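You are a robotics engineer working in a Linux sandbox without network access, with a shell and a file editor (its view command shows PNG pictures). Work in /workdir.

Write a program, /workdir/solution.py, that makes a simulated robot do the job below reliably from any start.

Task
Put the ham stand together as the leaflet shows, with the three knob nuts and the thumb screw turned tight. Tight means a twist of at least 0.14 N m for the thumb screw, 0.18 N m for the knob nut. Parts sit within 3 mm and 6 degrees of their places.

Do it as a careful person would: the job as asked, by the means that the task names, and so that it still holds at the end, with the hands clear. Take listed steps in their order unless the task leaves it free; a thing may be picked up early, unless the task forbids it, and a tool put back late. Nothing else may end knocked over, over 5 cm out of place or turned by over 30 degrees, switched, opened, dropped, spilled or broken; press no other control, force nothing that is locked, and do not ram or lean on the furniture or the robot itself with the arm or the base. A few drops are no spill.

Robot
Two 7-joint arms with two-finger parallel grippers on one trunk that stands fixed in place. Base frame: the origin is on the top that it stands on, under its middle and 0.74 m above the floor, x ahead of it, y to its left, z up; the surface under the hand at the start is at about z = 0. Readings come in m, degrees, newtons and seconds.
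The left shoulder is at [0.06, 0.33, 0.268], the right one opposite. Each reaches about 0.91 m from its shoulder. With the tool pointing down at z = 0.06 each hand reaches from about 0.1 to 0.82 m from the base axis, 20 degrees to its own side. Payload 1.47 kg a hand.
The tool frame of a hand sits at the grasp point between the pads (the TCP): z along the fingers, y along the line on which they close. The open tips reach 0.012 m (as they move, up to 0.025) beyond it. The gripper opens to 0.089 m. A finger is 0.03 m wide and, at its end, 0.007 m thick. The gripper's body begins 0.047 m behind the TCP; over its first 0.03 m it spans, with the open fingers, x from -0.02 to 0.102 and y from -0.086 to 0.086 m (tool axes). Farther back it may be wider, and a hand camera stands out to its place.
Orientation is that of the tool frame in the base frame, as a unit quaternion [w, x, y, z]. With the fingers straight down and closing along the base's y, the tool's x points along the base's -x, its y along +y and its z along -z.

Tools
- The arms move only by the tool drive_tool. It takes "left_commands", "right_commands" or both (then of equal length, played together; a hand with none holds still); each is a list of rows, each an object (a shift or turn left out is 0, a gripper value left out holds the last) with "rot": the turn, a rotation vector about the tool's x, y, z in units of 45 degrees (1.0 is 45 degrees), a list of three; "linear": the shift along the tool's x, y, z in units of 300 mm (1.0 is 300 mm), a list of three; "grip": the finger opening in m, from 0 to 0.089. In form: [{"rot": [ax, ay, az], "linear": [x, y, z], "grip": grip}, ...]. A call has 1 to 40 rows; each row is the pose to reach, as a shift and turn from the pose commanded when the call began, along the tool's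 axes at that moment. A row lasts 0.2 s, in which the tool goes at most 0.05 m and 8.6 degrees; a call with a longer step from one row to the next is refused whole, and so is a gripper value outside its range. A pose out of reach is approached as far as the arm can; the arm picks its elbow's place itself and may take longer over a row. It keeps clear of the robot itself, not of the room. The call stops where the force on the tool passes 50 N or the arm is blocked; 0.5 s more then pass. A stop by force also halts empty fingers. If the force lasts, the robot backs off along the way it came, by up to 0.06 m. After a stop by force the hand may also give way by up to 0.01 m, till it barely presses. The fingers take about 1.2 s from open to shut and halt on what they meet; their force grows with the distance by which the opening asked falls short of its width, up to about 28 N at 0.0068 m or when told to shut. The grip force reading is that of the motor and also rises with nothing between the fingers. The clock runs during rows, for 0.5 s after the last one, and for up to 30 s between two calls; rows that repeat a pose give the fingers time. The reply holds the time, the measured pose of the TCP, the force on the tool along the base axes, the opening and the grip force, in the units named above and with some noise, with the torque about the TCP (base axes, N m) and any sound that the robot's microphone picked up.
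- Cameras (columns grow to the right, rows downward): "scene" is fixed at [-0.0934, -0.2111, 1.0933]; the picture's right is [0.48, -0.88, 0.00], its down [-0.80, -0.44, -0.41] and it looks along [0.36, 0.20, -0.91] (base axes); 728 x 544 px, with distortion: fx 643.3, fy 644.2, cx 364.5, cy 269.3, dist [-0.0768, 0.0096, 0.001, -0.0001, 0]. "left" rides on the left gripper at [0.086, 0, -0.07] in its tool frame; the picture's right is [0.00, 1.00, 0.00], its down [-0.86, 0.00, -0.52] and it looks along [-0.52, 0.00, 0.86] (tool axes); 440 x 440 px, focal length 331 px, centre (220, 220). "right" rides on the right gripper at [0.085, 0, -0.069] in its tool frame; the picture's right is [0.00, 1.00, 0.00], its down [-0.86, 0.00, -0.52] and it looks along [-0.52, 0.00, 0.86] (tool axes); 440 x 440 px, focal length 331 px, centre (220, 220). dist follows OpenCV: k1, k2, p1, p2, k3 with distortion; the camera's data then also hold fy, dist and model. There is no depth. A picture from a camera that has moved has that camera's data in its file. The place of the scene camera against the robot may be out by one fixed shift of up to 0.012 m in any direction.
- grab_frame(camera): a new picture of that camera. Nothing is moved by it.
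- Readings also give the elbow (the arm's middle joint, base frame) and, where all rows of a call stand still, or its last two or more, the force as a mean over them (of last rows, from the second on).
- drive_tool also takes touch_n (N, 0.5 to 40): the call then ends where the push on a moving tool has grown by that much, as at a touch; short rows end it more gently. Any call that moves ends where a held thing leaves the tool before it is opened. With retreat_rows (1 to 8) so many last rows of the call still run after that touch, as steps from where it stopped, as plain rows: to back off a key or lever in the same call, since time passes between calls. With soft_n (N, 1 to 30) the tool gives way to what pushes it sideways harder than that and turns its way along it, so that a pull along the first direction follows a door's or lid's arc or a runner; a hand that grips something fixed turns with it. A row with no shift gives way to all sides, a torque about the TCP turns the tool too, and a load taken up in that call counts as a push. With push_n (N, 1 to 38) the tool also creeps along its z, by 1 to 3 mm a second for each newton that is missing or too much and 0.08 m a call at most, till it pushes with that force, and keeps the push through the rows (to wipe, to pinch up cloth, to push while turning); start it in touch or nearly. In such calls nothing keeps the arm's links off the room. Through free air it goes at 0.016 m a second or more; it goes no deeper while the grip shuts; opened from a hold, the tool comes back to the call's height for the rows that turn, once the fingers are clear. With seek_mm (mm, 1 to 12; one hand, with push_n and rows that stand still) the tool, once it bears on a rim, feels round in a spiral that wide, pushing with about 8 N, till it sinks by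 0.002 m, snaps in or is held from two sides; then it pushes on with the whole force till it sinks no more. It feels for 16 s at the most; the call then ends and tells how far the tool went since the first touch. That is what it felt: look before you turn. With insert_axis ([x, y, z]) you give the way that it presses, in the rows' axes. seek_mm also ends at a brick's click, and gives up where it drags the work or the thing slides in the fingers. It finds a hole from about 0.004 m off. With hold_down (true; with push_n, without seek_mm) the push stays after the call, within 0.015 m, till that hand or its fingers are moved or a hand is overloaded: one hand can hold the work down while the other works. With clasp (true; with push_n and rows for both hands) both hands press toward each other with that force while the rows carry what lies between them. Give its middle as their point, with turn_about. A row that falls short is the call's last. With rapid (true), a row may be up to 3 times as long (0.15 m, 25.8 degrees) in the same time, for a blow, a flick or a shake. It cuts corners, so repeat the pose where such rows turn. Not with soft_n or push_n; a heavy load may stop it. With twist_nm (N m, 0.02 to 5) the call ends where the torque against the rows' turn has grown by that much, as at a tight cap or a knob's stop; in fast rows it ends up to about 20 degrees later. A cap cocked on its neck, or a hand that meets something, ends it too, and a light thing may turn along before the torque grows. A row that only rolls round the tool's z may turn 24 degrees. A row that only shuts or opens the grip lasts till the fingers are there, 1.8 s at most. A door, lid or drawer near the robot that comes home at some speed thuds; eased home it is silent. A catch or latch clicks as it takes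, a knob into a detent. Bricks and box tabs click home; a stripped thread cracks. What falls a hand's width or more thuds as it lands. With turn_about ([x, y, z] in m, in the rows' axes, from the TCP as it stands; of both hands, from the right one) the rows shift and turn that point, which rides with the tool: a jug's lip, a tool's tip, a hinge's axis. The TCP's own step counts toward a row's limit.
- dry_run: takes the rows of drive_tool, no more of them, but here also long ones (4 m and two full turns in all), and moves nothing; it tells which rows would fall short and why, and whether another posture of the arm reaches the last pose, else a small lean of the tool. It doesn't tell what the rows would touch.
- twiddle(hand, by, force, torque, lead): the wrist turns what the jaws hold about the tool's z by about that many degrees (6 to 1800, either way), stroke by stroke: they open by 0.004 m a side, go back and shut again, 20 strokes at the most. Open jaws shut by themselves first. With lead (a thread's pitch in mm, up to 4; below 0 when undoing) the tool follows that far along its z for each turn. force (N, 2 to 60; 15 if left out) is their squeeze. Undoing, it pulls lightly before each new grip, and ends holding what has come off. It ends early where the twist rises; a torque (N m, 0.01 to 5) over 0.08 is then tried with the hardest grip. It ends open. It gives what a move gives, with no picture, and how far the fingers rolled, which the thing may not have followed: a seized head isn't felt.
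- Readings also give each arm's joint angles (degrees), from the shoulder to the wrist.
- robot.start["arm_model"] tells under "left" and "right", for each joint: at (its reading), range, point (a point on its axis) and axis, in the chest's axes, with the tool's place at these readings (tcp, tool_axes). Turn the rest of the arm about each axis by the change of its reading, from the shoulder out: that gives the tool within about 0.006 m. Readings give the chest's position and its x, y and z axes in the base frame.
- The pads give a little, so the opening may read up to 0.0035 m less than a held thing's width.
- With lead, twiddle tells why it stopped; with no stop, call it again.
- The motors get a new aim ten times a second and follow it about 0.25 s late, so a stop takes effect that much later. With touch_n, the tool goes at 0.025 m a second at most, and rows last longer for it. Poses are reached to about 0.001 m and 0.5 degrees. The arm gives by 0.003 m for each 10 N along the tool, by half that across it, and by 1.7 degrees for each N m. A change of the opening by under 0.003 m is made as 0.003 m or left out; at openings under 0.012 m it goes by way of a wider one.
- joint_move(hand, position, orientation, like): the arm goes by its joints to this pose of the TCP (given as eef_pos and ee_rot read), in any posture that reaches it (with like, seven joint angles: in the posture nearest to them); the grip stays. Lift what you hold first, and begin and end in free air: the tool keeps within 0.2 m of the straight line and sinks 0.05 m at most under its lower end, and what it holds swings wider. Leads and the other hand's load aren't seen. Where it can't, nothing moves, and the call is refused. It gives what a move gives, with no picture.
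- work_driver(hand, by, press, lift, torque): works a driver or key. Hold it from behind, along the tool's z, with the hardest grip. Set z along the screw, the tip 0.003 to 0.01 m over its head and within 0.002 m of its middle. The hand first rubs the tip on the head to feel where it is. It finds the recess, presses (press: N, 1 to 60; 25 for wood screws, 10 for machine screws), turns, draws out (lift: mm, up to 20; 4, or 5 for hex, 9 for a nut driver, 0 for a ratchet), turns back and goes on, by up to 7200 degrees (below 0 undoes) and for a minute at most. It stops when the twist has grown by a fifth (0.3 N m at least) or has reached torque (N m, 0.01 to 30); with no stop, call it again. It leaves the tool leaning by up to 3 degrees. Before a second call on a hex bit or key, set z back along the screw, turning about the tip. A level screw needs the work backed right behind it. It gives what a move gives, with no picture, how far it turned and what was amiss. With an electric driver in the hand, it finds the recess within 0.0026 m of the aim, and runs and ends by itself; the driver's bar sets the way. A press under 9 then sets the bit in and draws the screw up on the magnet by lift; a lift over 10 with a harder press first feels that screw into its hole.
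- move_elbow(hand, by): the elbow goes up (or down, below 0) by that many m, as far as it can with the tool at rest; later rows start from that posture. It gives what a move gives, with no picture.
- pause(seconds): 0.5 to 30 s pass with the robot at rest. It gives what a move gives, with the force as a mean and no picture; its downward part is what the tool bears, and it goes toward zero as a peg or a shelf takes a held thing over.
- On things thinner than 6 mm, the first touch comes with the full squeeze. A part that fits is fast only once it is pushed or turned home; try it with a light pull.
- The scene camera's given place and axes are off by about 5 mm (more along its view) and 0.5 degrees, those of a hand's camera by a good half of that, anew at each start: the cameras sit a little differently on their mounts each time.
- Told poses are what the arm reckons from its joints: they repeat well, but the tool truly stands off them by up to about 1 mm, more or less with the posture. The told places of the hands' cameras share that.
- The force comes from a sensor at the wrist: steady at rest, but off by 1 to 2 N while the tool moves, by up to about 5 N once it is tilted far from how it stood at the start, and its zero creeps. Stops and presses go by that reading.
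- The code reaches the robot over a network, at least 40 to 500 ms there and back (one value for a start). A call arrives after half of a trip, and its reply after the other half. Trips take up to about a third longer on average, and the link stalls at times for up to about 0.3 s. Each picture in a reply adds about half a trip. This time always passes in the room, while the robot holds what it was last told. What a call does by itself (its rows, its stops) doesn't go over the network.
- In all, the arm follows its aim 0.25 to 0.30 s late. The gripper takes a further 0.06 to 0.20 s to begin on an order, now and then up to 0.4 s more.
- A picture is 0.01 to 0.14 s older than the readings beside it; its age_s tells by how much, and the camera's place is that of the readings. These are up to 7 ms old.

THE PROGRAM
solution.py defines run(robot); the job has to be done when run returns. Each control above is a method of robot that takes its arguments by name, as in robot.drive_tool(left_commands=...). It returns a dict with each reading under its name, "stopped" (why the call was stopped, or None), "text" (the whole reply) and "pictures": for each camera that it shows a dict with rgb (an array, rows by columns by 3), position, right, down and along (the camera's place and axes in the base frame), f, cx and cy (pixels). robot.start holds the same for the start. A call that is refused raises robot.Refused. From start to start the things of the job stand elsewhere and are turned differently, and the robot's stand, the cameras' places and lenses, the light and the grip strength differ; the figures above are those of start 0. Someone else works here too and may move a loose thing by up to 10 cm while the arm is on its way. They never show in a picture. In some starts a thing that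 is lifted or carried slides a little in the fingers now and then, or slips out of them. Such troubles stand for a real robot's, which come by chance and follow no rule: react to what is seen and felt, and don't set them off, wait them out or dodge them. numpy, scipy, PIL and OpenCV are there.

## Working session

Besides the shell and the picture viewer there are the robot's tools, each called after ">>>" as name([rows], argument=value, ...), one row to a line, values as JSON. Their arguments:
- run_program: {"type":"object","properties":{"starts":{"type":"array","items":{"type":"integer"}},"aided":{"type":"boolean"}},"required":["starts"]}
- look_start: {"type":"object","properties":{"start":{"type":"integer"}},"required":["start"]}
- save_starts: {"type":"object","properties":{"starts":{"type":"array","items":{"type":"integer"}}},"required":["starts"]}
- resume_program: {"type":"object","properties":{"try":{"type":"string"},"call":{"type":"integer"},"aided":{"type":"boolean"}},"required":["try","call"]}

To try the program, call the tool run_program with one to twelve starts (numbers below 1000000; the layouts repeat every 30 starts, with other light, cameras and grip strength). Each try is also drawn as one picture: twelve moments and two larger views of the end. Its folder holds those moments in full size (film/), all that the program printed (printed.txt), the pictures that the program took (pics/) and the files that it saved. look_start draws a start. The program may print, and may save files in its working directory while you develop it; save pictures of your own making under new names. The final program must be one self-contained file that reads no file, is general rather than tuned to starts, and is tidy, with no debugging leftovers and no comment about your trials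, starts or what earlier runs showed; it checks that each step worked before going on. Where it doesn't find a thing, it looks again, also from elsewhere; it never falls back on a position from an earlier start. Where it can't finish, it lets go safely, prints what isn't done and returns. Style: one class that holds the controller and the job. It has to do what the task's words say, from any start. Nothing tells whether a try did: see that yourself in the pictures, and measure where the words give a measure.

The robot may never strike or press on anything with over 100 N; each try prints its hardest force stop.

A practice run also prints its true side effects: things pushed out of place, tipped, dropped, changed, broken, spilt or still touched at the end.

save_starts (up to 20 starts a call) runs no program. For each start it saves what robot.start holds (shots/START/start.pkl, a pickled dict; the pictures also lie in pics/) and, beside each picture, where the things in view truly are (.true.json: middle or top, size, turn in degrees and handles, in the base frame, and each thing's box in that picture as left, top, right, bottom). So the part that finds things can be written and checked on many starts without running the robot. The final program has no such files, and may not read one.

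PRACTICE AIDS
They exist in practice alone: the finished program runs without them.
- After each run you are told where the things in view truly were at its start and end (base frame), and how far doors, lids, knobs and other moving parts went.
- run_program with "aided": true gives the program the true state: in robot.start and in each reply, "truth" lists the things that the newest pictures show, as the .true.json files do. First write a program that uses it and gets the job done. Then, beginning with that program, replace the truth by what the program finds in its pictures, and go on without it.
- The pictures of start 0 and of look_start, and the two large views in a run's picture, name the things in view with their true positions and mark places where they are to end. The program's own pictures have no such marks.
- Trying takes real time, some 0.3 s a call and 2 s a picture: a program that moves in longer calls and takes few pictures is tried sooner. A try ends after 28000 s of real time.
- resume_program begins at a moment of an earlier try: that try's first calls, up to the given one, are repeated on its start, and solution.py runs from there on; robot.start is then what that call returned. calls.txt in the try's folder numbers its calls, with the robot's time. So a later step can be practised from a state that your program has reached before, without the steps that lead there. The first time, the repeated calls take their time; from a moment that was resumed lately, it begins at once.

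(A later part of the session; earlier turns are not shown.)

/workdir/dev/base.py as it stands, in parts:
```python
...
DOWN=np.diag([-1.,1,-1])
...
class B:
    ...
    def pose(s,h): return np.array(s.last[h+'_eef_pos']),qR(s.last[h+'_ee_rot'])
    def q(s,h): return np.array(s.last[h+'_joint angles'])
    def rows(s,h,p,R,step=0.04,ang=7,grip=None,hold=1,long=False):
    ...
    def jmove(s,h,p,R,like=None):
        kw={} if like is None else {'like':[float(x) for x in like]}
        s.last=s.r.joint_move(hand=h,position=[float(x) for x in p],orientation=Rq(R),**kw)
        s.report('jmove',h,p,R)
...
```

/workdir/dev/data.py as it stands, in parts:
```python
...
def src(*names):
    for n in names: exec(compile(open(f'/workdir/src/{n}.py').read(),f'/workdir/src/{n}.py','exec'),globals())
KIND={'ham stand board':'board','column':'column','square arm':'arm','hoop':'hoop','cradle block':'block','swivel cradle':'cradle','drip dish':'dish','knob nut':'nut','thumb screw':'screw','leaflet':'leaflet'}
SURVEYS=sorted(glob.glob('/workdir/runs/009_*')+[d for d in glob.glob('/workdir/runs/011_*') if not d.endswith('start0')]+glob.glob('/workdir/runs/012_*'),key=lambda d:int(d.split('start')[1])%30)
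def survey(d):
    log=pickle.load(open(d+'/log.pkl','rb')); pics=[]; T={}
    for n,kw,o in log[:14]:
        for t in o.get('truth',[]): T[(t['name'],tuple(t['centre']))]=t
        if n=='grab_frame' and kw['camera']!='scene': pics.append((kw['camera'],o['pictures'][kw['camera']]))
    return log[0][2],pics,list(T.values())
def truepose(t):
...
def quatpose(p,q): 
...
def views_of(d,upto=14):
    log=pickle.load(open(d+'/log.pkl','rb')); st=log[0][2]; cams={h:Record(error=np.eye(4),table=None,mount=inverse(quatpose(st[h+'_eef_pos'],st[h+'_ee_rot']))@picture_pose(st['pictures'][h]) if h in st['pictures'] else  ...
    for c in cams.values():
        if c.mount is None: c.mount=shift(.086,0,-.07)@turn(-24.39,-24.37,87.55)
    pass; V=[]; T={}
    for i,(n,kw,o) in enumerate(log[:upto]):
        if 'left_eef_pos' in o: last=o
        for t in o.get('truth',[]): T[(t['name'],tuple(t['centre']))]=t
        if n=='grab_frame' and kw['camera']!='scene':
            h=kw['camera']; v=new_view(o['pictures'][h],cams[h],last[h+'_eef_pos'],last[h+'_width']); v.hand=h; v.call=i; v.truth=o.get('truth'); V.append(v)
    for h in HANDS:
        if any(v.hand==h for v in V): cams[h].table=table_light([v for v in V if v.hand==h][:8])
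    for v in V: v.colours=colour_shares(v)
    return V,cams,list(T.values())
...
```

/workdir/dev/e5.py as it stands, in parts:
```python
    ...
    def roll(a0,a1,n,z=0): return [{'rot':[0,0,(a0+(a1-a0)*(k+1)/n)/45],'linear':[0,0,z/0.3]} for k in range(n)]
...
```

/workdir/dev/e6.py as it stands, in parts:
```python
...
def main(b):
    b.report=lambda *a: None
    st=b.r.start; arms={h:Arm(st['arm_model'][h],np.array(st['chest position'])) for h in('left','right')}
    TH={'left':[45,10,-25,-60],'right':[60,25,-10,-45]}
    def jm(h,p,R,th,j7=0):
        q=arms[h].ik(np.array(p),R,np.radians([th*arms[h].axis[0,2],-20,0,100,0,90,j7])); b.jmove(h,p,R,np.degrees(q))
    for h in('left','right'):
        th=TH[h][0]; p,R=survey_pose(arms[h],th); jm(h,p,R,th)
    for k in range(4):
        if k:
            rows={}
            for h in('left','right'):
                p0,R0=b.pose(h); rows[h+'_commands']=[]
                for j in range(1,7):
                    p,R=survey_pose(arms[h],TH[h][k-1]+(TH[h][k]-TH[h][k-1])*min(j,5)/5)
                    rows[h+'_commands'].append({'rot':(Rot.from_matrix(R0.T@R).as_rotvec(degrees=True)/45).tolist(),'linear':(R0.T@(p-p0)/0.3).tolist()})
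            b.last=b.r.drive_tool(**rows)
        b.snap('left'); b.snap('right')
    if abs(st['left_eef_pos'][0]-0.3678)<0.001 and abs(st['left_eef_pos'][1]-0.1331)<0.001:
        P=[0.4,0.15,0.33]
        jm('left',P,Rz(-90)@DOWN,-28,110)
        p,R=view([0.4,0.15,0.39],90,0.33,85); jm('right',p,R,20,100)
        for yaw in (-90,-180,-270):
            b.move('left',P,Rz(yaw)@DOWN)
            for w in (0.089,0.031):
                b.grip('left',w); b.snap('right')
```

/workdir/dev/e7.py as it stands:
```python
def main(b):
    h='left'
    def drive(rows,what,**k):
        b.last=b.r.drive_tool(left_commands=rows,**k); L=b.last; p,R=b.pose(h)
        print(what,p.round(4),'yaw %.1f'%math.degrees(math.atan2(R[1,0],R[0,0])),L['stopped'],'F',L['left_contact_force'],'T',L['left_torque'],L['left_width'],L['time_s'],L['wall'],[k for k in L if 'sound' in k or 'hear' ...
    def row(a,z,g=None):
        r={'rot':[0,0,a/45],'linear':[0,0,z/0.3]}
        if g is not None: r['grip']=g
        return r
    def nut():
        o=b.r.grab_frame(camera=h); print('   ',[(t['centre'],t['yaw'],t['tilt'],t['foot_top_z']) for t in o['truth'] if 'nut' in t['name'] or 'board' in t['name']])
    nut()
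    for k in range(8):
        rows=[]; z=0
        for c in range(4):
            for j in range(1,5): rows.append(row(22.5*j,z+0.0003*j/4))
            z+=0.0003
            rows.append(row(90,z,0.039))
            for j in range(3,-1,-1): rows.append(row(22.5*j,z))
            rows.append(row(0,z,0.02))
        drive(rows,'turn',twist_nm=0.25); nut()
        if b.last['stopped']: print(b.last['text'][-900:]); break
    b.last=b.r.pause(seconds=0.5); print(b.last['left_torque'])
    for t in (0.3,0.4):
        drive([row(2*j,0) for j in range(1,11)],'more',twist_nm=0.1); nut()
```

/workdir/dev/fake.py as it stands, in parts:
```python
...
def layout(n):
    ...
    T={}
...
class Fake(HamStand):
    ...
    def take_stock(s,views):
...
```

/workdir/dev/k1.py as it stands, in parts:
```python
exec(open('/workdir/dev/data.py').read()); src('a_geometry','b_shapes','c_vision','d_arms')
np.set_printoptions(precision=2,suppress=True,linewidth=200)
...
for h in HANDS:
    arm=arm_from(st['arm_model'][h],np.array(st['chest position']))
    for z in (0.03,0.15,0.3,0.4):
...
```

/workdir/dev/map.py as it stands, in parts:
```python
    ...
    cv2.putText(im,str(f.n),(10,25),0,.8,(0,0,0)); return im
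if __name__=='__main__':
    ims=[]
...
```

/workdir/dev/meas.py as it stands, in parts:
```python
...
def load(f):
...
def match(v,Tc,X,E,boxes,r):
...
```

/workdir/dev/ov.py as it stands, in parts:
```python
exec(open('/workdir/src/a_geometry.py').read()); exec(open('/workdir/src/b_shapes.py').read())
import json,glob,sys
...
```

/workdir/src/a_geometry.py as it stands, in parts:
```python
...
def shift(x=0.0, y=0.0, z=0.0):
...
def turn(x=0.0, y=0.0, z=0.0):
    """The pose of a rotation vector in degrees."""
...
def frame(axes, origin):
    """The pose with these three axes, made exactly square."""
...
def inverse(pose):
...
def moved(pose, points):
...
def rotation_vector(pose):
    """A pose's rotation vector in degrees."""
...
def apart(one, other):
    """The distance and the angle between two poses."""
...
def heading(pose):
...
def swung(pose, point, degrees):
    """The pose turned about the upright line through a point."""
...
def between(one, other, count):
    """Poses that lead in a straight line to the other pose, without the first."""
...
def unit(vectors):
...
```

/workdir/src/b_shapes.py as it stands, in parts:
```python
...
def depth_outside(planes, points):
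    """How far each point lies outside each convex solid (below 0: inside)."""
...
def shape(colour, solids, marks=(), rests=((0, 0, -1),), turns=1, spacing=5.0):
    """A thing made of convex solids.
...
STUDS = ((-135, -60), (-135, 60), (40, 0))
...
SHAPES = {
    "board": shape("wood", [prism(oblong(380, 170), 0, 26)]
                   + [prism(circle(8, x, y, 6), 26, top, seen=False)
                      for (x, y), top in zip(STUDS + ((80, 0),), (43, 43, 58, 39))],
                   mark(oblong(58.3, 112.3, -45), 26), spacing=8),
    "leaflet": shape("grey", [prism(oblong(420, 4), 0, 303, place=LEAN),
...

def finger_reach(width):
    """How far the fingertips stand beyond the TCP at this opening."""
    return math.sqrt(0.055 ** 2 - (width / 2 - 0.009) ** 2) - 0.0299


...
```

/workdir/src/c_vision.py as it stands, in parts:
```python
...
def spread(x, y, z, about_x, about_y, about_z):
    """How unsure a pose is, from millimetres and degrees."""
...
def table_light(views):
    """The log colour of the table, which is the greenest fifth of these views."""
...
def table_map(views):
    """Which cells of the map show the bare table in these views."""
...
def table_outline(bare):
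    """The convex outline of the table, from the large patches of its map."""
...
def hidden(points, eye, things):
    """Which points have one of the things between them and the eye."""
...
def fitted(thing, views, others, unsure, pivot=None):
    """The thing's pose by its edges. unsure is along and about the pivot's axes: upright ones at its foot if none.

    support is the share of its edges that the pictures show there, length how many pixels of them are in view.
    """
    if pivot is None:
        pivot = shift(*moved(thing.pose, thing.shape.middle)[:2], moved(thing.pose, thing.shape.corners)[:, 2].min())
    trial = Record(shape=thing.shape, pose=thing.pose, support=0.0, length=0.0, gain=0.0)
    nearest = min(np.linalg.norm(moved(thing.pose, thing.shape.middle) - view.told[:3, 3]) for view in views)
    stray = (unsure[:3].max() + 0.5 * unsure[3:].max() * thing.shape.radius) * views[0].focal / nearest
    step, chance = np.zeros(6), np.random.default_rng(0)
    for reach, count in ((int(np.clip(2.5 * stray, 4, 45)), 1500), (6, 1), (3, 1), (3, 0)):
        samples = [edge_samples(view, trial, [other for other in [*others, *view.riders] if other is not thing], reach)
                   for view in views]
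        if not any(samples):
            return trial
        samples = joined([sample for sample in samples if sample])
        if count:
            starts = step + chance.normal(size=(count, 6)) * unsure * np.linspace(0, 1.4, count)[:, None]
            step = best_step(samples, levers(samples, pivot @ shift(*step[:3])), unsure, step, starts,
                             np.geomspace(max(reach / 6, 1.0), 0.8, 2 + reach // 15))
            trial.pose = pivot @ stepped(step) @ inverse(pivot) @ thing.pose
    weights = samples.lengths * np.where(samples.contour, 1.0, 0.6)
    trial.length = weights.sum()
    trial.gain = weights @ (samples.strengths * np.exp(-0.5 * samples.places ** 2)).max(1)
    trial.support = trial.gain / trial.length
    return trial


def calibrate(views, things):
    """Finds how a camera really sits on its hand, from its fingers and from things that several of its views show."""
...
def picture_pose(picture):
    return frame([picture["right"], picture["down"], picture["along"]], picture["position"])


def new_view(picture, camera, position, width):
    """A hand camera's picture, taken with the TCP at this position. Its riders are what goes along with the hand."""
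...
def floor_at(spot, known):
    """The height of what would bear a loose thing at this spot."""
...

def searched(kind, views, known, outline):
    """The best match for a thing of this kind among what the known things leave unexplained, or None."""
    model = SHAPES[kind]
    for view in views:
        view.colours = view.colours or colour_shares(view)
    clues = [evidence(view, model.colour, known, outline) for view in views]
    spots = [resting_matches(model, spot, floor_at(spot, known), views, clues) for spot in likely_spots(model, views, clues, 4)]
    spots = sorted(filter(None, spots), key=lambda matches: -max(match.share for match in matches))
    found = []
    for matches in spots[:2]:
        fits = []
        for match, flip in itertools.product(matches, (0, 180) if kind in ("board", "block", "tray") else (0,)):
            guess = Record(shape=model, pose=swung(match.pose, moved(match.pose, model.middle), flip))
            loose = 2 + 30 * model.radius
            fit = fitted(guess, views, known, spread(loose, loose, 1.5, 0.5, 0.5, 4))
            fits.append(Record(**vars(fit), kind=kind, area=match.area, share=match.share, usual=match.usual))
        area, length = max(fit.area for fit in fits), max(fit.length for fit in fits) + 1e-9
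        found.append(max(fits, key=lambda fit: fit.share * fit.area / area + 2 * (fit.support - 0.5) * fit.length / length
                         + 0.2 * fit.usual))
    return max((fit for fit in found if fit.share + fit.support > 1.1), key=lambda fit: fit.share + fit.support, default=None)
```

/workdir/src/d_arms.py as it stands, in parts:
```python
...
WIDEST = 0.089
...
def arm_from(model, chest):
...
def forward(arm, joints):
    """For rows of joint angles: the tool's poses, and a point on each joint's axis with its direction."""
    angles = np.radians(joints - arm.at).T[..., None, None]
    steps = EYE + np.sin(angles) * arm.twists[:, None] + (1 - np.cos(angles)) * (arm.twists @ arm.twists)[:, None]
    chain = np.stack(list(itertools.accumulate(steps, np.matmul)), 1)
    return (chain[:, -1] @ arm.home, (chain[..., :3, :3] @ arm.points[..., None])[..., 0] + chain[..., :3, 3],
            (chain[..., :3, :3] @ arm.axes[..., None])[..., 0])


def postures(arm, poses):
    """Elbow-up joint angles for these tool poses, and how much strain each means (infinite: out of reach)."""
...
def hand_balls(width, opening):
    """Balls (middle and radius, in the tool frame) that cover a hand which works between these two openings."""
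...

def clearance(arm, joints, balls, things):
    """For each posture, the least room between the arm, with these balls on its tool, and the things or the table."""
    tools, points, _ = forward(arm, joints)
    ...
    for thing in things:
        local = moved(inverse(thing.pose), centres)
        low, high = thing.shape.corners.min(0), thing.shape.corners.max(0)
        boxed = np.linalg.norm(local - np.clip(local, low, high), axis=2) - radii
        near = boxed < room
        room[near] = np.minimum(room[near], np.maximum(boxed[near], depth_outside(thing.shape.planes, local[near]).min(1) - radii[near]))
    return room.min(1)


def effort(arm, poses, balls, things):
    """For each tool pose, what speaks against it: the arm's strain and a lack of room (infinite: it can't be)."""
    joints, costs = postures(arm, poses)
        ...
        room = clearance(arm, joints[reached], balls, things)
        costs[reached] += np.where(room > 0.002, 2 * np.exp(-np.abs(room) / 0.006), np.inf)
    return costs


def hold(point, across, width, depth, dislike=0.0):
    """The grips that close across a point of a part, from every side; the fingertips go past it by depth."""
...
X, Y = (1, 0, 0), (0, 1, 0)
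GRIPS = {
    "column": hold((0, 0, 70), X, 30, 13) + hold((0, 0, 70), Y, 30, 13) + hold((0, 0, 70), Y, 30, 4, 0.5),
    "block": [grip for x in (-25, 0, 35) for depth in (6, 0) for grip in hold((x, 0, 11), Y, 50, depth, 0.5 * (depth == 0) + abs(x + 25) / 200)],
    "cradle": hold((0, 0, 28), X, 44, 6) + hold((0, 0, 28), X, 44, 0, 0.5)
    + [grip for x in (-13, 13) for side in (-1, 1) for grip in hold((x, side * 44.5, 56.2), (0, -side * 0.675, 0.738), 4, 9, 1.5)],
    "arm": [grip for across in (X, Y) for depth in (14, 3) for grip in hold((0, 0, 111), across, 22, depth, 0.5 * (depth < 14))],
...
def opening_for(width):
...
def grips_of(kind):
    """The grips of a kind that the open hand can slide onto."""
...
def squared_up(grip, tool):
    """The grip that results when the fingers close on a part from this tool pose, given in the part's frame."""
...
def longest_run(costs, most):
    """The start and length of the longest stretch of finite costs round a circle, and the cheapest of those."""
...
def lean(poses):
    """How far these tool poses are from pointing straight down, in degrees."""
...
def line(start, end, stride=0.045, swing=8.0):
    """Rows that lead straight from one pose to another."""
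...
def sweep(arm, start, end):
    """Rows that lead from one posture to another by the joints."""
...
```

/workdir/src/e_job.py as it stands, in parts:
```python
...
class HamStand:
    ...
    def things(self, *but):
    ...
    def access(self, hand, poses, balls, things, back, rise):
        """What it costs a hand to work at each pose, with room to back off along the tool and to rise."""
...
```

View /workdir/tmp/a.png

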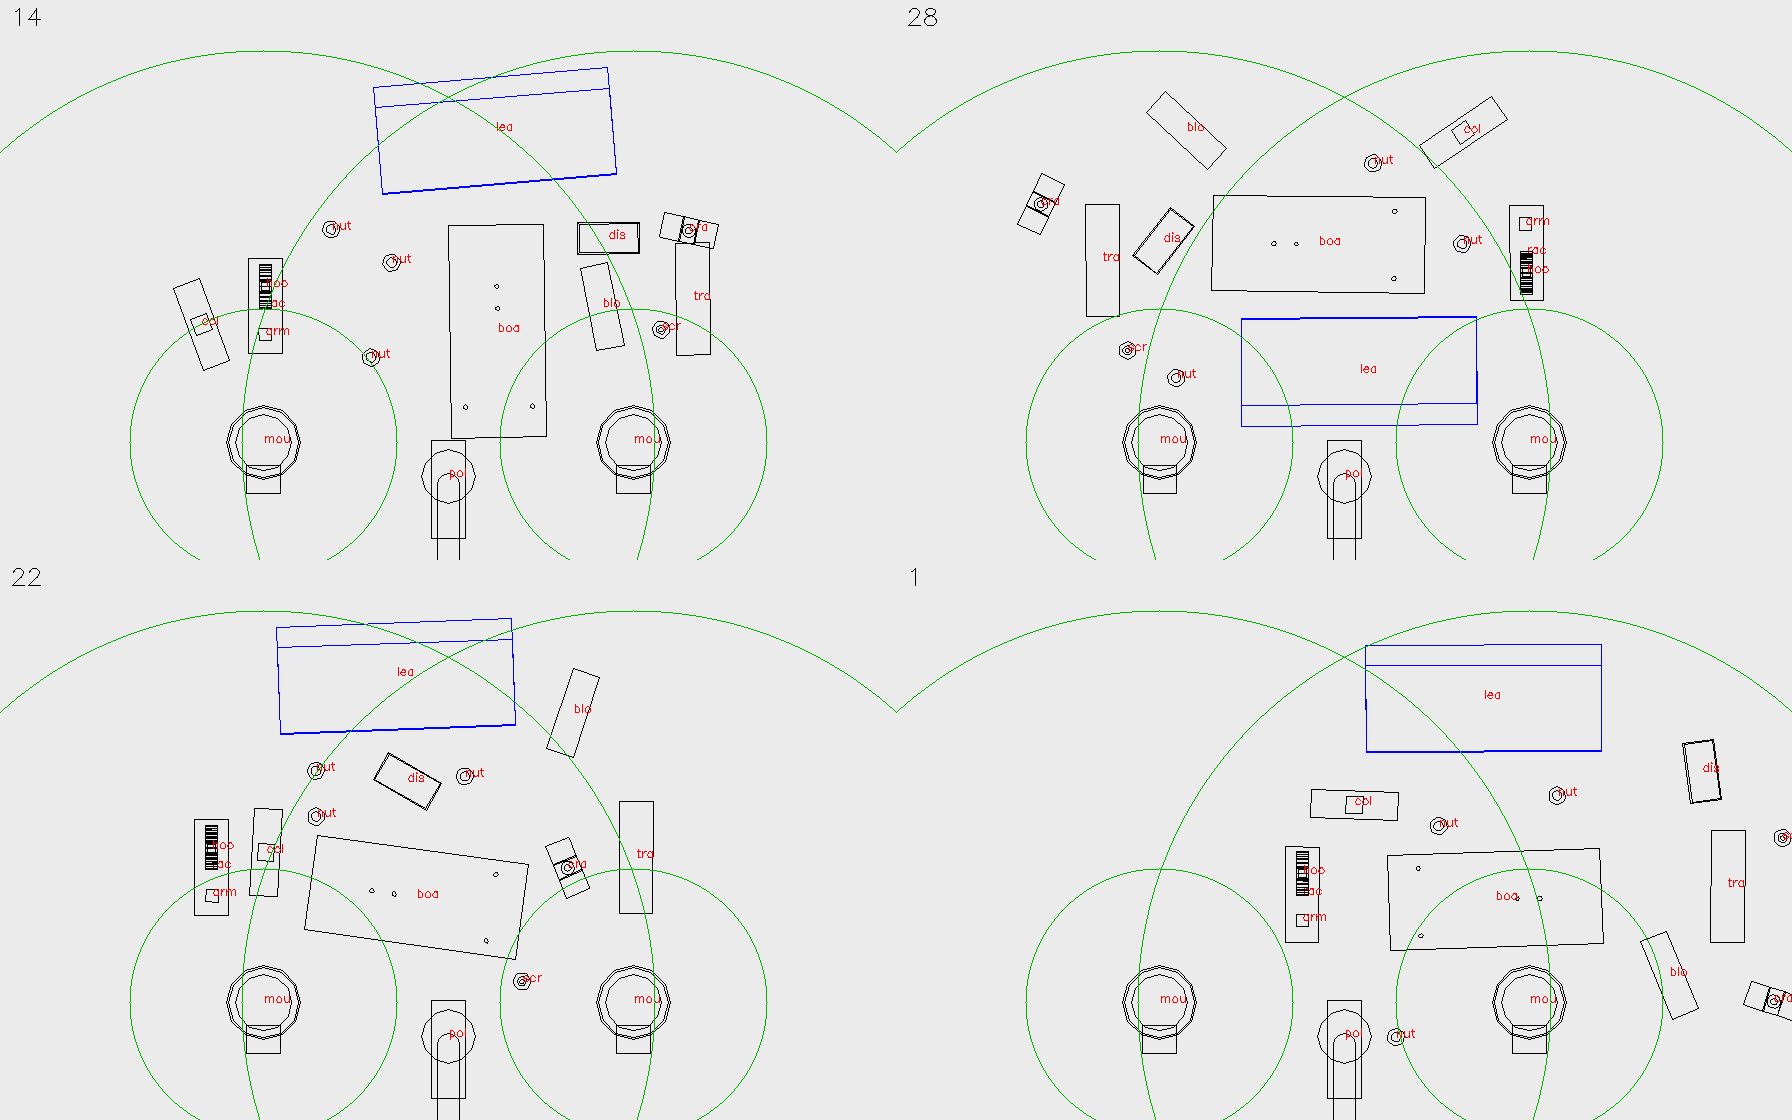

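```bash
cd /workdir; export OMP_NUM_THREADS=1 OPENBLAS_NUM_THREADS=1; cat > dev/t2.py <<'E'
exec(open('/workdir/dev/fake.py').read().split("if __name__")[0])
np.set_printoptions(precision=3,suppress=True,linewidth=200)
for n in (9,17,19,21):
    for t in layout(n):
        if 'board' in t['name']:
            P=truepose(t); print(n,t['centre'],t['yaw'],[[round(float(np.linalg.norm(moved(P,np.r_[s,0]*MM)[:2]-(.06,y))),3) for y in(.33,-.33)] for s in STUDS])
print([ (n,k,round(P[2,3]*1000,1)) for n in range(0,27,3) for k,P in pickle.load(open(f'/workdir/tmp/known{n}.pkl','rb'))[0][3:] if k in('tray','rack','board','block','leaflet')])
def arcs(f,B):
    col=Record(kind='column',shape=SHAPES['column'],pose=B@STEPS[0].seat); th=[t for t in f.things(f.mounted['board']) if t.kind!='column']+[col]
    for st in STEPS[1:3]+STEPS[4:5]:
        S=B@st.seat; P=np.array([S@shift(z=.012)@turn(z=-y)@DOWN@shift(z=.005-finger_reach(.031)) for y in np.arange(0,360,7.5)]); best=0
        for h in HANDS:
            if .22<np.linalg.norm(S[:2,3]-f.arms[h].shoulder[:2])<.72:
                c=f.access(h,P,hand_balls(.031,.043),th,0,.06); best=max(best,7.5*(longest_run(np.where(c<1.2,c,np.inf),22)[1]-1))
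        yield best
for n in (6,25,27,14,5,18,29,15):
    f=Fake(n); f.take_stock([]); b=f.mounted['board']; t0=time.time()
    C=sorted(itertools.product(range(-90,91,10),range(-90,91,10),range(-25,26,5)),key=lambda c:np.hypot(np.hypot(c[0],c[1]),2*c[2])); k=0
    for x,y,a in C:
        B=b.pose@shift(x*MM,y*MM)@turn(z=a)
        pts=np.vstack([moved(P,b.shape.edges[:,:3]) for P in between(b.pose,B,3)[1:]])
        if min(depth_outside(t.shape.planes,moved(inverse(t.pose),pts)).min() for t in f.things(b))<.008 and (x,y,a)!=(0,0,0): continue
        k+=1
        if all(v>=60 for v in arcs(f,B)): break
    print(n,x,y,a,list(arcs(f,B)),k,round(time.time()-t0,1),flush=True)
E
timeout 550 python3 dev/t2.py
```

```text
9 [0.278, 0.17, 0.029] -90.0 [[0.16, 0.654], [0.279, 0.693], [0.296, 0.509]]
17 [0.295, -0.05, 0.029] -90.0 [[0.301, 0.45], [0.383, 0.509], [0.481, 0.336]]
19 [0.333, -0.042, 0.029] -89.0 [[0.318, 0.472], [0.406, 0.538], [0.495, 0.369]]
21 [0.295, 0.05, 0.029] -90.0 [[0.227, 0.544], [0.329, 0.594], [0.397, 0.413]]
[(0, 'board', np.float64(2.5)), (0, 'leaflet', np.float64(-0.9)), (0, 'tray', np.float64(-9.3)), (0, 'rack', np.float64(2.5)), (0, 'block', np.float64(-4.1)), (3, 'board', np.float64(-5.7)), (3, 'leaflet', np.float64(3.3)), (3, 'tray', np.float64(0.3)), (3, 'rack', np.float64(-4.7)), (3, 'block', np.float64(0.5)), (6, 'board', np.float64(-1.1)), (6, 'leaflet', np.float64(2.5)), (6, 'tray', np.float64(-0.5)), (6, 'rack', np.float64(-0.3)), (6, 'block', np.float64(-0.6)), (9, 'board', np.float64(-1.2)), (9, 'leaflet', np.float64(1.8)), (9, 'tray', np.float64(3.9)), (9, 'rack', np.float64(1.8)), (9, 'block', np.float64(0.7)), (12, 'board', np.float64(-0.2)), (12, 'leaflet', np.float64(-4.2)), (12, 'tray', np.float64(-0.2)), (12, 'rack', np.float64(-4.5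)), (12, 'block', np.float64(1.3)), (15, 'board', np.float64(3.1)), (15, 'leaflet', np.float64(-1.7)), (15, 'tray', np.float64(3.6)), (15, 'rack', np.float64(-0.3)), (15, 'block', np.float64(1.7)), (18, 'board', np.float64(2.9)), (18, 'leaflet', np.float64(1.3)), (18, 'tray', np.float64(-0.6)), (18, 'rack', np.float64(7.0)), (18, 'block', np.float64(-0.6)), (21, 'board', np.float64(-0.6)), (21, 'leaflet', np.float64(8.4)), (21, 'tray', np.float64(-5.7)), (21, 'rack', np.float64(-2.7)), (21, 'block', np.float64(2.2)), (24, 'board', np.float64(3.8)), (24, 'leaflet', np.float64(2.4)), (24, 'tray', np.float64(-2.8)), (24, 'rack', np.float64(-0.4)), (24, 'block', np.float64(-1.1))]
6 50 10 5 [60.0, 60.0, 157.5] 382 2.8
25 40 0 -5 [60.0, 60.0, 157.5] 227 1.7
27 0 0 -5 [60.0, 60.0, 157.5] 4 0.3
14 20 0 0 [75.0, 75.0, 157.5] 31 1.9
5 0 0 0 [60.0, 60.0, 157.5] 1 0.2
18 0 0 0 [75.0, 60.0, 157.5] 1 0.2
29 0 0 0 [75.0, 75.0, 157.5] 1 0.2
15 0 0 0 [75.0, 60.0, 157.5] 1 0.2
```

```bash
cd /workdir; export OMP_NUM_THREADS=1 OPENBLAS_NUM_THREADS=1; cat > src/e_job.py <<'E'
# ---------------------------------------------------------------------------------------- the job

def leaflet_step(name, kind, on, seat, entry, twist=0.0):
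    """The part sits at seat in the frame of what it is on, entry below where the two first meet."""
    return Record(name=name, kind=kind, on=on, seat=shift(*np.array(seat) * MM), entry=entry * MM, twist=twist)


STEPS = (leaflet_step("column", "column", "board", (-135, 0, 26), 17),
         leaflet_step("first knob nut", "nut", "board", (*STUDS[0], 31), 12, 0.28),
         leaflet_step("second knob nut", "nut", "board", (*STUDS[1], 31), 12, 0.28),
         leaflet_step("cradle block", "block", "board", (90, 0, 26), 32),
         leaflet_step("third knob nut", "nut", "board", (*STUDS[2], 46), 12, 0.28),
         leaflet_step("swivel cradle", "cradle", "cradle block", (45, 0, 1), 19),
         leaflet_step("square arm", "arm", "column", (0, 0, 5), 80),
         leaflet_step("hoop", "hoop", "square arm", (0, 0, 99), 26),
         leaflet_step("thumb screw", "screw", "hoop", (0, 0, 95), 19, 0.23),
         leaflet_step("drip dish", "dish", "board", (-45, 0, 18), 8))
RACK = {"arm": shift(-0.05, 0, 0.004) @ turn(z=90), "hoop": shift(0.035, 0, 0.006) @ turn(z=90)}
SEARCH_ORDER = ("column", "hoop", "block", "dish", "cradle", "arm", "screw", "nut")
OUTLOOKS = ((0.42, (-60, -25, 10, 45)), (0.32, (-80, -40, 0, 40, 80)), (0.5, (-45, -10, 25, 60)))  # reach, bearings
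PITCH = 1.25 * MM
NOTCH = 7.5  # degrees between the poses of a turning stroke
HOVER = 0.08  # how far back from a grip the hand first looks at the part
LIFT = 0.05
TRIES = 8


def destination(poses, rise, stroke=0):
    """Poses that would all do for a part, with the room wanted above them and for turning it on to the next ones."""
    return Record(poses=np.array(poses), rise=rise, stroke=stroke)


class HamStand:
    """Finds the parts and mounts them in the leaflet's order. One hand works while the other is parked."""

    def __init__(self, robot):
        self.robot, self.state = robot, robot.start
        chest = np.array(self.state["chest position"])
        self.arms = {hand: arm_from(self.state["arm_model"][hand], chest) for hand in HANDS}
        self.cameras = {hand: Record(mount=inverse(self.tool(hand)) @ picture_pose(self.state["pictures"][hand]), error=EYE)
                        for hand in HANDS}
        self.own = [thing_at("pole", EYE)] + [thing_at("mount", shift(*arm.shoulder[:2])) for arm in self.arms.values()]
        self.fixtures, self.loose, self.mounted = [], [], {}
        self.hand, self.held, self.outline = "left", None, None
        self.balked, self.margin = [], 0.002

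    # ------------------------------------------------------------------------------ what is where

    def things(self, *but):
        """Everything but what the hand holds."""
        everything = [*self.own, *self.fixtures, *self.mounted.values(), *self.loose]
        return [thing for thing in everything if all(thing is not one for one in (self.held, *but))]

    def parts(self, kind):
        return [part for part in self.loose if part.kind == kind]

    def note(self, thing, pose):
        """Notes a thing's new pose; what is mounted goes along with the board."""
        change = pose @ inverse(thing.pose)
        for one in self.mounted.values() if thing.kind == "board" else [thing]:
            one.pose = change @ one.pose

    def seat(self, step):
        return self.mounted[step.on].pose @ step.seat

    def seats(self, step):
        """The poses in which the step's part sits right, in the tightening sense."""
        turns = 24 if step.twist else SHAPES[step.kind].turns
        poses = [self.seat(step) @ turn(z=-360 * k / turns) for k in range(turns)]
        return destination(poses, step.entry + LIFT, 2 if step.twist else 0)

    # ------------------------------------------------------------------------------------- moving

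    def tool(self, hand=None):
        hand = hand or self.hand
        w, x, y, z = self.state[hand + "_ee_rot"]
        return frame(Rotation.from_quat([x, y, z, w]).as_matrix().T, self.state[hand + "_eef_pos"])

    def reading(self, name):
        return np.array(self.state[f"{self.hand}_{name}"])

    def call(self, control, **arguments):
        """Runs one of the robot's controls, and keeps track of what the hand holds."""
        try:
            self.state = getattr(self.robot, control)(**arguments)
        except self.robot.Refused as refusal:
            raise RuntimeError(f"the robot refused a move: {refusal}") from None
        if self.held:
            self.note(self.held, self.tool() @ inverse(self.held.grip.pose))
            if self.reading("width") < self.held.grip.width - 0.007:
                part, self.held = self.held, None
                part.lost = True
                raise RuntimeError(f"the {part.kind} slipped out of the fingers")

    def drive(self, poses, openings=(), **options):
        """Leads the working hand through these poses, a row each. Tells why it stopped early, if it did."""
        base, waiting = self.tool(), list(itertools.zip_longest(poses, openings))
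        while waiting:
            rows = []
            for pose, opening in itertools.takewhile(lambda row: apart(base, row[0])[1] < 172, waiting[:40]):
                change = inverse(base) @ pose
                rows.append({"rot": (rotation_vector(change) / 45).tolist(), "linear": (change[:3, 3] / 0.3).tolist()})
                if opening is not None:
                    rows[-1]["grip"] = float(opening)
            self.call("drive_tool", **{self.hand + "_commands": rows}, **options)
            if self.state["stopped"]:
                return self.state["stopped"]
            base, waiting = waiting[len(rows) - 1][0], waiting[len(rows):]
        return None

    def go(self, poses, opening=None):
        """Moves through free air, and makes sure that the hand has arrived."""
        stopped = self.drive([*poses, poses[-1]], [opening])
        distance, angle = apart(self.tool(), poses[-1])
        if stopped or distance > 0.005 or angle > 3:
            self.balked.append((self.hand, poses[-1]))
            raise RuntimeError(f"the {self.hand} hand fell short of a pose: {stopped or 'out of reach'}")

    def move(self, pose, stride=0.03):
        self.go(line(self.tool(), pose, stride))

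    def feel(self, pose, force, stride=0.005):
        """Goes slowly and straight to a pose. Tells whether it touched something on the way."""
        return bool(self.drive(line(self.tool(), pose, stride) + [pose], touch_n=force))

    def fingers(self, opening):
        self.drive([self.tool()], [opening])

    def balls(self, opening=None):
        """The balls that cover the working hand and what it holds."""
        width = round(float(self.reading("width")), 3)
        balls = np.vstack([hand_balls(one, one) for one in {width, opening or width}])
        if self.held:
            edges = self.held.shape.edges[:, :3]
            points = moved(inverse(self.held.grip.pose), edges[::max(1, len(edges) // 60)])
            balls = np.vstack([balls, np.c_[points, np.full(len(points), 0.003)]])
        return balls

    def travel(self, goal, opening=None):
        rows = route(self.arms[self.hand], self.tool(), goal, self.balls(opening), self.things())
        if not rows:
            self.balked.append((self.hand, goal))
            raise RuntimeError(f"there is no free way for the {self.hand} hand")
        self.go(rows, opening)
        if abs(self.reading("joint angles")[2]) > 20:
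            self.call("move_elbow", hand=self.hand, by=0.1)

    def outlook(self, hand, reach, bearing):
        """The pose from which a hand sees the table round its shoulder; a bearing above 0 is outward."""
        shoulder = self.arms[hand].shoulder
        eye = shift(*shoulder[:2], 0.55) @ turn(z=bearing * np.sign(shoulder[1])) @ shift(reach)
        return eye @ turn(z=180) @ turn(y=23) @ DOWN @ shift(*-self.cameras[hand].mount[:3, 3])

    def park(self):
        self.travel(self.outlook(self.hand, 0.42, 65))

    def take_turn(self, hand):
        if hand != self.hand:
            self.park()
            self.hand = hand

    def unfold(self):
        """Brings both arms into the elbow-up posture that all later moves keep."""
        for hand, bearing in (("right", 45), ("left", -25)):
            pose = self.outlook(hand, 0.42, bearing)
            x, y, z, w = Rotation.from_matrix(pose[:3, :3]).as_quat().tolist()
            self.call("joint_move", hand=hand, position=pose[:3, 3].tolist(), orientation=[w, x, y, z],
                      like=postures(self.arms[hand], pose[None])[0][0].tolist())

    # ------------------------------------------------------------------------------------ looking

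    def look(self):
        picture = self.robot.grab_frame(camera=self.hand)["pictures"][self.hand]
        view = new_view(picture, self.cameras[self.hand], self.reading("eef_pos"), float(self.reading("width")))
        if self.held:
            view.riders.append(thing_at(self.held.kind, view.tool @ inverse(self.held.grip.pose)))
        return view

    def survey(self):
        """Finds everything on the table anew, and looks again from elsewhere while something is missing."""
        views = []
        for reach, bearings in OUTLOOKS:
            for hand in sorted(HANDS, key=lambda one: one != self.hand):
                order = bearings if hand == self.hand else bearings[::-1]
                self.take_turn(hand)
                for bearing in order:
                    self.travel(self.outlook(hand, reach, bearing), WIDEST)
                    views.append(self.look())
            if self.take_stock(views):
                return

    def take_stock(self, views):
        """Lists what these views show. Tells whether nothing is missing."""
        by_camera = [[view for view in views if view.camera is camera] for camera in self.cameras.values()]
        uncalibrated = [own for own in by_camera if own[0].camera.error is EYE]
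        for own in by_camera:
            own[0].camera.table = table_light(own)
        self.outline = table_outline(table_map(views))
        self.fixtures, self.loose = [], []
        found = searched("board", views, self.own, self.outline)
        if not found:
            return False
        board = self.mounted.setdefault("board", found)
        self.note(board, found.pose)
        for kind in ("leaflet", "tray", "rack"):
            self.fixtures += filter(None, [searched(kind, views, self.things(), self.outline)])
        for own in uncalibrated:
            calibrate(own, [board, *self.fixtures])
        wanted = [step.kind for step in STEPS if step.name not in self.mounted]
        self.loose = [part for part in self.racked(views) if part.kind in wanted]
        for kind in SEARCH_ORDER:
            for _ in range(wanted.count(kind) - len(self.parts(kind))):
                self.loose += filter(None, [searched(kind, views, self.things(), self.outline)])
        for own in uncalibrated:
            calibrate(own, [board, *self.fixtures, *self.loose])
        for thing in [board, *self.fixtures, *self.loose]:
            fit = fitted(thing, views, self.things(), spread(3, 3, 1, 0.3, 0.3, 2))
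            self.note(thing, settled(fit, self.things(thing), 0.003 if thing.kind in GRIPS else 1.0))
            thing.lost = False
        return len(self.loose) == len(wanted) and len(self.fixtures) == 3

    def racked(self, views):
        """The parts that stand in the rack, whichever way round it is."""
        ways = [[]]
        for rack, flip in itertools.product([thing for thing in self.fixtures if thing.kind == "rack"], (0, 180)):
            guesses = [thing_at(kind, rack.pose @ turn(z=flip) @ slot, sunk=0.03) for kind, slot in RACK.items()]
            fits = [fitted(guess, views, self.things(), spread(3, 3, 1, 0.5, 0.5, 2)) for guess in guesses]
            ways.append([fit for fit in fits if fit.support > 0.6])
        return max(ways, key=lambda fits: sum(fit.support for fit in fits))

    def sighted(self, thing, views, unsure, wider, pivot=None):
        """The thing's pose in these views if they show it about where it should be, else None.

        A pose farther off, within wider, is believed only if it fits clearly better.
        """
        near, far = (fitted(thing, views, self.things(), one, pivot) for one in (unsure, wider))
        fit = far if far.support > near.support + 0.06 else near
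        return fit.pose if fit.support > 0.5 and fit.length > 40 else None

    def resight(self, thing, views, unsure, wider):
        pose = self.sighted(thing, views, unsure, wider)
        if pose is None:
            thing.lost = True
            raise RuntimeError(f"the {thing.kind} is not where it was")
        self.note(thing, pose)

    def sight_held(self, view):
        """Notes how the held part sits in the fingers. One that isn't seen there is put back where it came from."""
        part, rider = self.held, view.riders[1]
        pivot = view.tool @ shift(*moved(inverse(part.grip.pose), part.grip.point))
        pose = self.sighted(rider, [view], spread(0.7, 0.3, 0.4, 0.3, 0.5, 0.4), spread(4, 0.5, 4, 0.7, 7, 0.7), pivot)
        if pose is None:
            self.put_back()
            raise RuntimeError(f"the {part.kind} is not seen in the fingers")
        rider.pose, part.grip.pose = pose, inverse(pose) @ view.tool
        part.pose = self.tool() @ inverse(part.grip.pose)

    def sight_seat(self, step, views):
        """Notes where the board is, and the part that takes this step's one."""
        board, bearer = self.mounted["board"], self.mounted[step.on]
        self.resight(board, views, spread(1.5, 1.5, 0.2, 0.03, 0.03, 0.5), spread(8, 8, 0.2, 0.03, 0.03, 3))
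        if bearer is not board:
            pose = self.sighted(bearer, views, spread(0.7, 0.7, 0.2, 0.5, 0.5, 2), spread(1.5, 1.5, 0.5, 1.5, 1.5, 5))
            bearer.pose = bearer.pose if pose is None else pose

    def vantage(self, point, height, views=()):
        """Looks down on a point from about this height, and from another side than in these views."""
        poses = np.array([shift(*point) @ turn(z=yaw) @ DOWN @ shift(slant * height - 0.086, 0, 0.07 - height)
                          for yaw in range(0, 360, 20) for slant in (0.45, 0.8)])
        dislike = [3 * hidden(point[None] + (0, 0, 0.03), eye, self.things())[0]
                   + sum(4 * math.exp(-np.linalg.norm(eye - view.told[:3, 3]) / 0.08) for view in views)
                   for eye in (poses @ self.cameras[self.hand].mount)[:, :3, 3]]
        costs = {hand: self.access(hand, poses, self.balls(), self.things()) + dislike + (hand != self.hand)
                 for hand in ([self.hand] if self.held else HANDS)}
        hand = min(costs, key=lambda one: costs[one].min())
        if not np.isfinite(costs[hand].min()):
            raise RuntimeError("no hand can look there")
        self.take_turn(hand)
        self.travel(poses[costs[hand].argmin()], None if self.held else WIDEST)
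        return self.look()

    def find(self, thing):
        """Finds a thing that isn't where it was: from above that place, else by a new survey."""
        spot, views = moved(thing.pose, thing.shape.middle) * (1, 1, 0), []
        along = list(self.mounted.values()) if thing.kind == "board" else [thing]
        for _ in range(3):
            views.append(self.vantage(spot, 0.35 + thing.shape.radius / 2, views))
            found = len(views) > 1 and searched(thing.kind, views, self.things(*along), self.outline)
            if found:
                self.note(thing, found.pose)
                thing.lost, thing.sunk = False, 0.0
                return
        if self.held:
            self.put_back()
        self.survey()

    # ----------------------------------------------------------------------------------- planning

    def access(self, hand, poses, balls, things, back=0.0, rise=0.0):
        """What it costs a hand to work at each pose, with room to back off along the tool and to rise."""
        costs = np.zeros(len(poses))
        for pose in [pose for one, pose in self.balked if one == hand]:
            alike = np.einsum("nij,ij->n", poses[:, :3, :3], pose[:3, :3]) > 2.8
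            costs[alike & (np.linalg.norm(poses[:, :2, 3] - pose[:2, 3], axis=1) < 0.06)] += 4
        stops = [poses, *[shift(z=up) @ poses for up in np.arange(rise, 0.005, -0.02)],
                 *[poses @ shift(z=-behind) for behind in np.arange(back, 0.005, -0.03)]]
        worst = np.zeros(len(poses))
        for tools in stops:
            live = np.isfinite(worst)
            if live.any():
                worst[live] = np.maximum(worst[live], effort(self.arms[hand], tools[live], balls, things, self.margin))
        return costs + worst

    def handling(self, hand, part, place, grips, most_lean):
        """The cost of each grip on the part at each pose of a place, and the wrist's roll there."""
        tools = place.poses[:, None] @ np.array([grip.pose for grip in grips])
        widths = np.broadcast_to([grip.width for grip in grips], tools.shape[:2])
        costs, rolls = np.where(lean(tools) < most_lean, lean(tools) / 30, np.inf), np.zeros(tools.shape[:2])
        for width in np.unique(widths[np.isfinite(costs)]):
            some, balls = np.isfinite(costs) & (widths == width), hand_balls(width, opening_for(width))
            costs[some] += self.access(hand, tools[some], balls, self.things(part), HOVER, place.rise)
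            rolls[some] = postures(self.arms[hand], tools[some])[0][:, 6]
        return np.max([np.roll(costs, -k, 0) for k in range(place.stroke + 1)], 0), rolls

    def takings(self, hand, part, pose, place, most_lean):
        """The best grips with which a hand can take the part at a pose for this place, with their costs and rolls."""
        grips = [grip for grip in grips_of(part.kind) if abs((pose @ grip.pose)[2, 1]) < 0.35
                 and max(lean(pose @ grip.pose), lean(place.poses @ grip.pose).min()) < most_lean]
        if not grips:
            return []
        costs, rolls = self.handling(hand, part, destination([pose], part.sunk + LIFT), grips, most_lean)
        costs = costs[0] + [grip.dislike + 4 * abs((pose @ grip.pose)[2, 1]) for grip in grips]
        costs += np.abs(rolls[0] - self.state[hand + "_joint angles"][6]) / 800 + 0.2 * (hand != self.hand)
        order = np.argsort(costs + [lean(place.poses @ grip.pose).min() / 30 for grip in grips])
        return [(grips[k], costs[k], rolls[0, k]) for k in order[:max(6, 600 // len(place.poses))] if np.isfinite(costs[k])]

    def plans(self, part, place, pose=None):
        """The ways to bring the part to a place with one grip, the best first: from a pose, or from where it is."""
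        for most_lean in (8, 33, 66):
            found = []
            for hand in HANDS:
                if pose is None and part is self.held:
                    takings = [(part.grip, 0.0, self.reading("joint angles")[6])] * (hand == self.hand)
                else:
                    takings = self.takings(hand, part, part.pose if pose is None else pose, place, most_lean)
                if takings:
                    grips, first_costs, first_rolls = zip(*takings)
                    costs, rolls = self.handling(hand, part, place, grips, most_lean)
                    costs += first_costs + np.abs(rolls - first_rolls) / 800
                    found += [Record(cost=row.min(), hand=hand, grip=grips[row.argmin()], way=k, pose=place.poses[k])
                              for k, row in enumerate(costs) if np.isfinite(row.min())]
            if found:
                return sorted(found, key=lambda plan: plan.cost)
        return []

    def free_spots(self, part, towards):
        """Spots of the table with room for the part, in easy reach of the shoulders nearest to it and to a point."""
        spots = np.array(list(itertools.product(np.arange(0.1, 0.7, 0.03), np.arange(-0.7, 0.7, 0.03), [0.0])))
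        room = [cv2.pointPolygonTest(self.outline.astype(np.float32), (x, y), True) - 0.05 for x, y, _ in spots]
        room = np.min([room, *[box_distance(thing, spots) for thing in self.things(part)]], 0) - part.shape.radius
        costs = np.where(room > 0.012, 0.3 * np.exp(-np.abs(room) / 0.05), np.inf)
        for point in (part.pose[:3, 3], towards):
            shoulder = min((arm.shoulder for arm in self.arms.values()), key=lambda one: np.linalg.norm(one - point))
            costs += 9 * (np.linalg.norm(spots[:, :2] - shoulder[:2], axis=1) - 0.47) ** 2
            costs += 0.1 * np.linalg.norm(spots - point, axis=1)
        chosen = []
        while np.isfinite(costs.min()) and len(chosen) < 5:
            chosen.append(spots[costs.argmin()])
            costs[np.linalg.norm(spots - chosen[-1], axis=1) < 0.08] = np.inf
        return chosen

    def detour(self, part, step):
        """A plan that sets the part down on the table where it can be gripped better."""
        spots, second_best = self.free_spots(part, self.seat(step)[:3, 3]), None
        for rest in sorted(part.shape.rests, key=lambda one: -one[2, 2]) if spots else ():
            turns = part.shape.turns if abs(rest[2, 2]) < 0.99 else 1
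            poses = [shift(*spot) @ turn(z=yaw) @ rest @ turn(z=360 * k / turns)
                     for spot in spots for yaw in range(0, 360, 30) for k in range(turns)]
            for plan in self.plans(part, destination(poses, LIFT))[:12:3]:
                if self.plans(part, self.seats(step), plan.pose):
                    return plan
                second_best = second_best or plan
        if not second_best:
            self.margin -= 0.002
            raise RuntimeError(f"no hand can move the {part.kind}")
        return second_best

    def arc(self, step, seat, things):
        """The hand and the upright poses, in the tightening sense, with which the knob at this seat is best turned."""
        grip = GRIPS[step.kind][0]
        lowest = shift(*moved(seat, grip.point)) @ DOWN @ shift(z=0.005 - finger_reach(grip.width))
        poses = np.array([swung(lowest, seat[:3, 3], -yaw) for yaw in np.arange(0, 360, NOTCH)])
        arcs = []
        for hand in HANDS:
            costs = self.access(hand, poses, hand_balls(grip.width, grip.width + 0.012), things, rise=LIFT)
            start, length = longest_run(np.where(costs < 1.2, costs, np.inf), 22)
            arcs.append((min(length, 13) + 4 * (hand == self.hand and length > 8), hand, np.roll(poses, -start, 0)[:length]))
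        return max(arcs, key=lambda arc: arc[0])[1:]

    def workable(self, pose, stroke):
        """Whether, with the board at this pose, each knob that is left could be turned in strokes of so many degrees."""
        stand = {"board": thing_at("board", pose)}
        around = [thing for thing in self.things(*self.mounted.values()) if thing.kind != "column"]
        for step in STEPS:
            seat = stand[step.on].pose @ step.seat
            if step.twist and step.name not in self.mounted:
                if NOTCH * (len(self.arc(step, seat, [*around, *stand.values()])[1]) - 1) < stroke:
                    return False
            stand[step.name] = thing_at(step.kind, seat)
        return True

    def better_place(self):
        """A plan for the shortest free slide of the board that brings all knobs within easy reach."""
        board = self.mounted["board"]
        rim, around = board.shape.edges[:, :3], self.things(*self.mounted.values())
        slides = itertools.product(range(-90, 91, 10), range(-90, 91, 10), range(-25, 26, 5))
        for x, y, yaw in sorted(slides, key=lambda one: math.hypot(*one[:2], 2 * one[2]) + 99 * (math.hypot(*one[:2]) > 43)):
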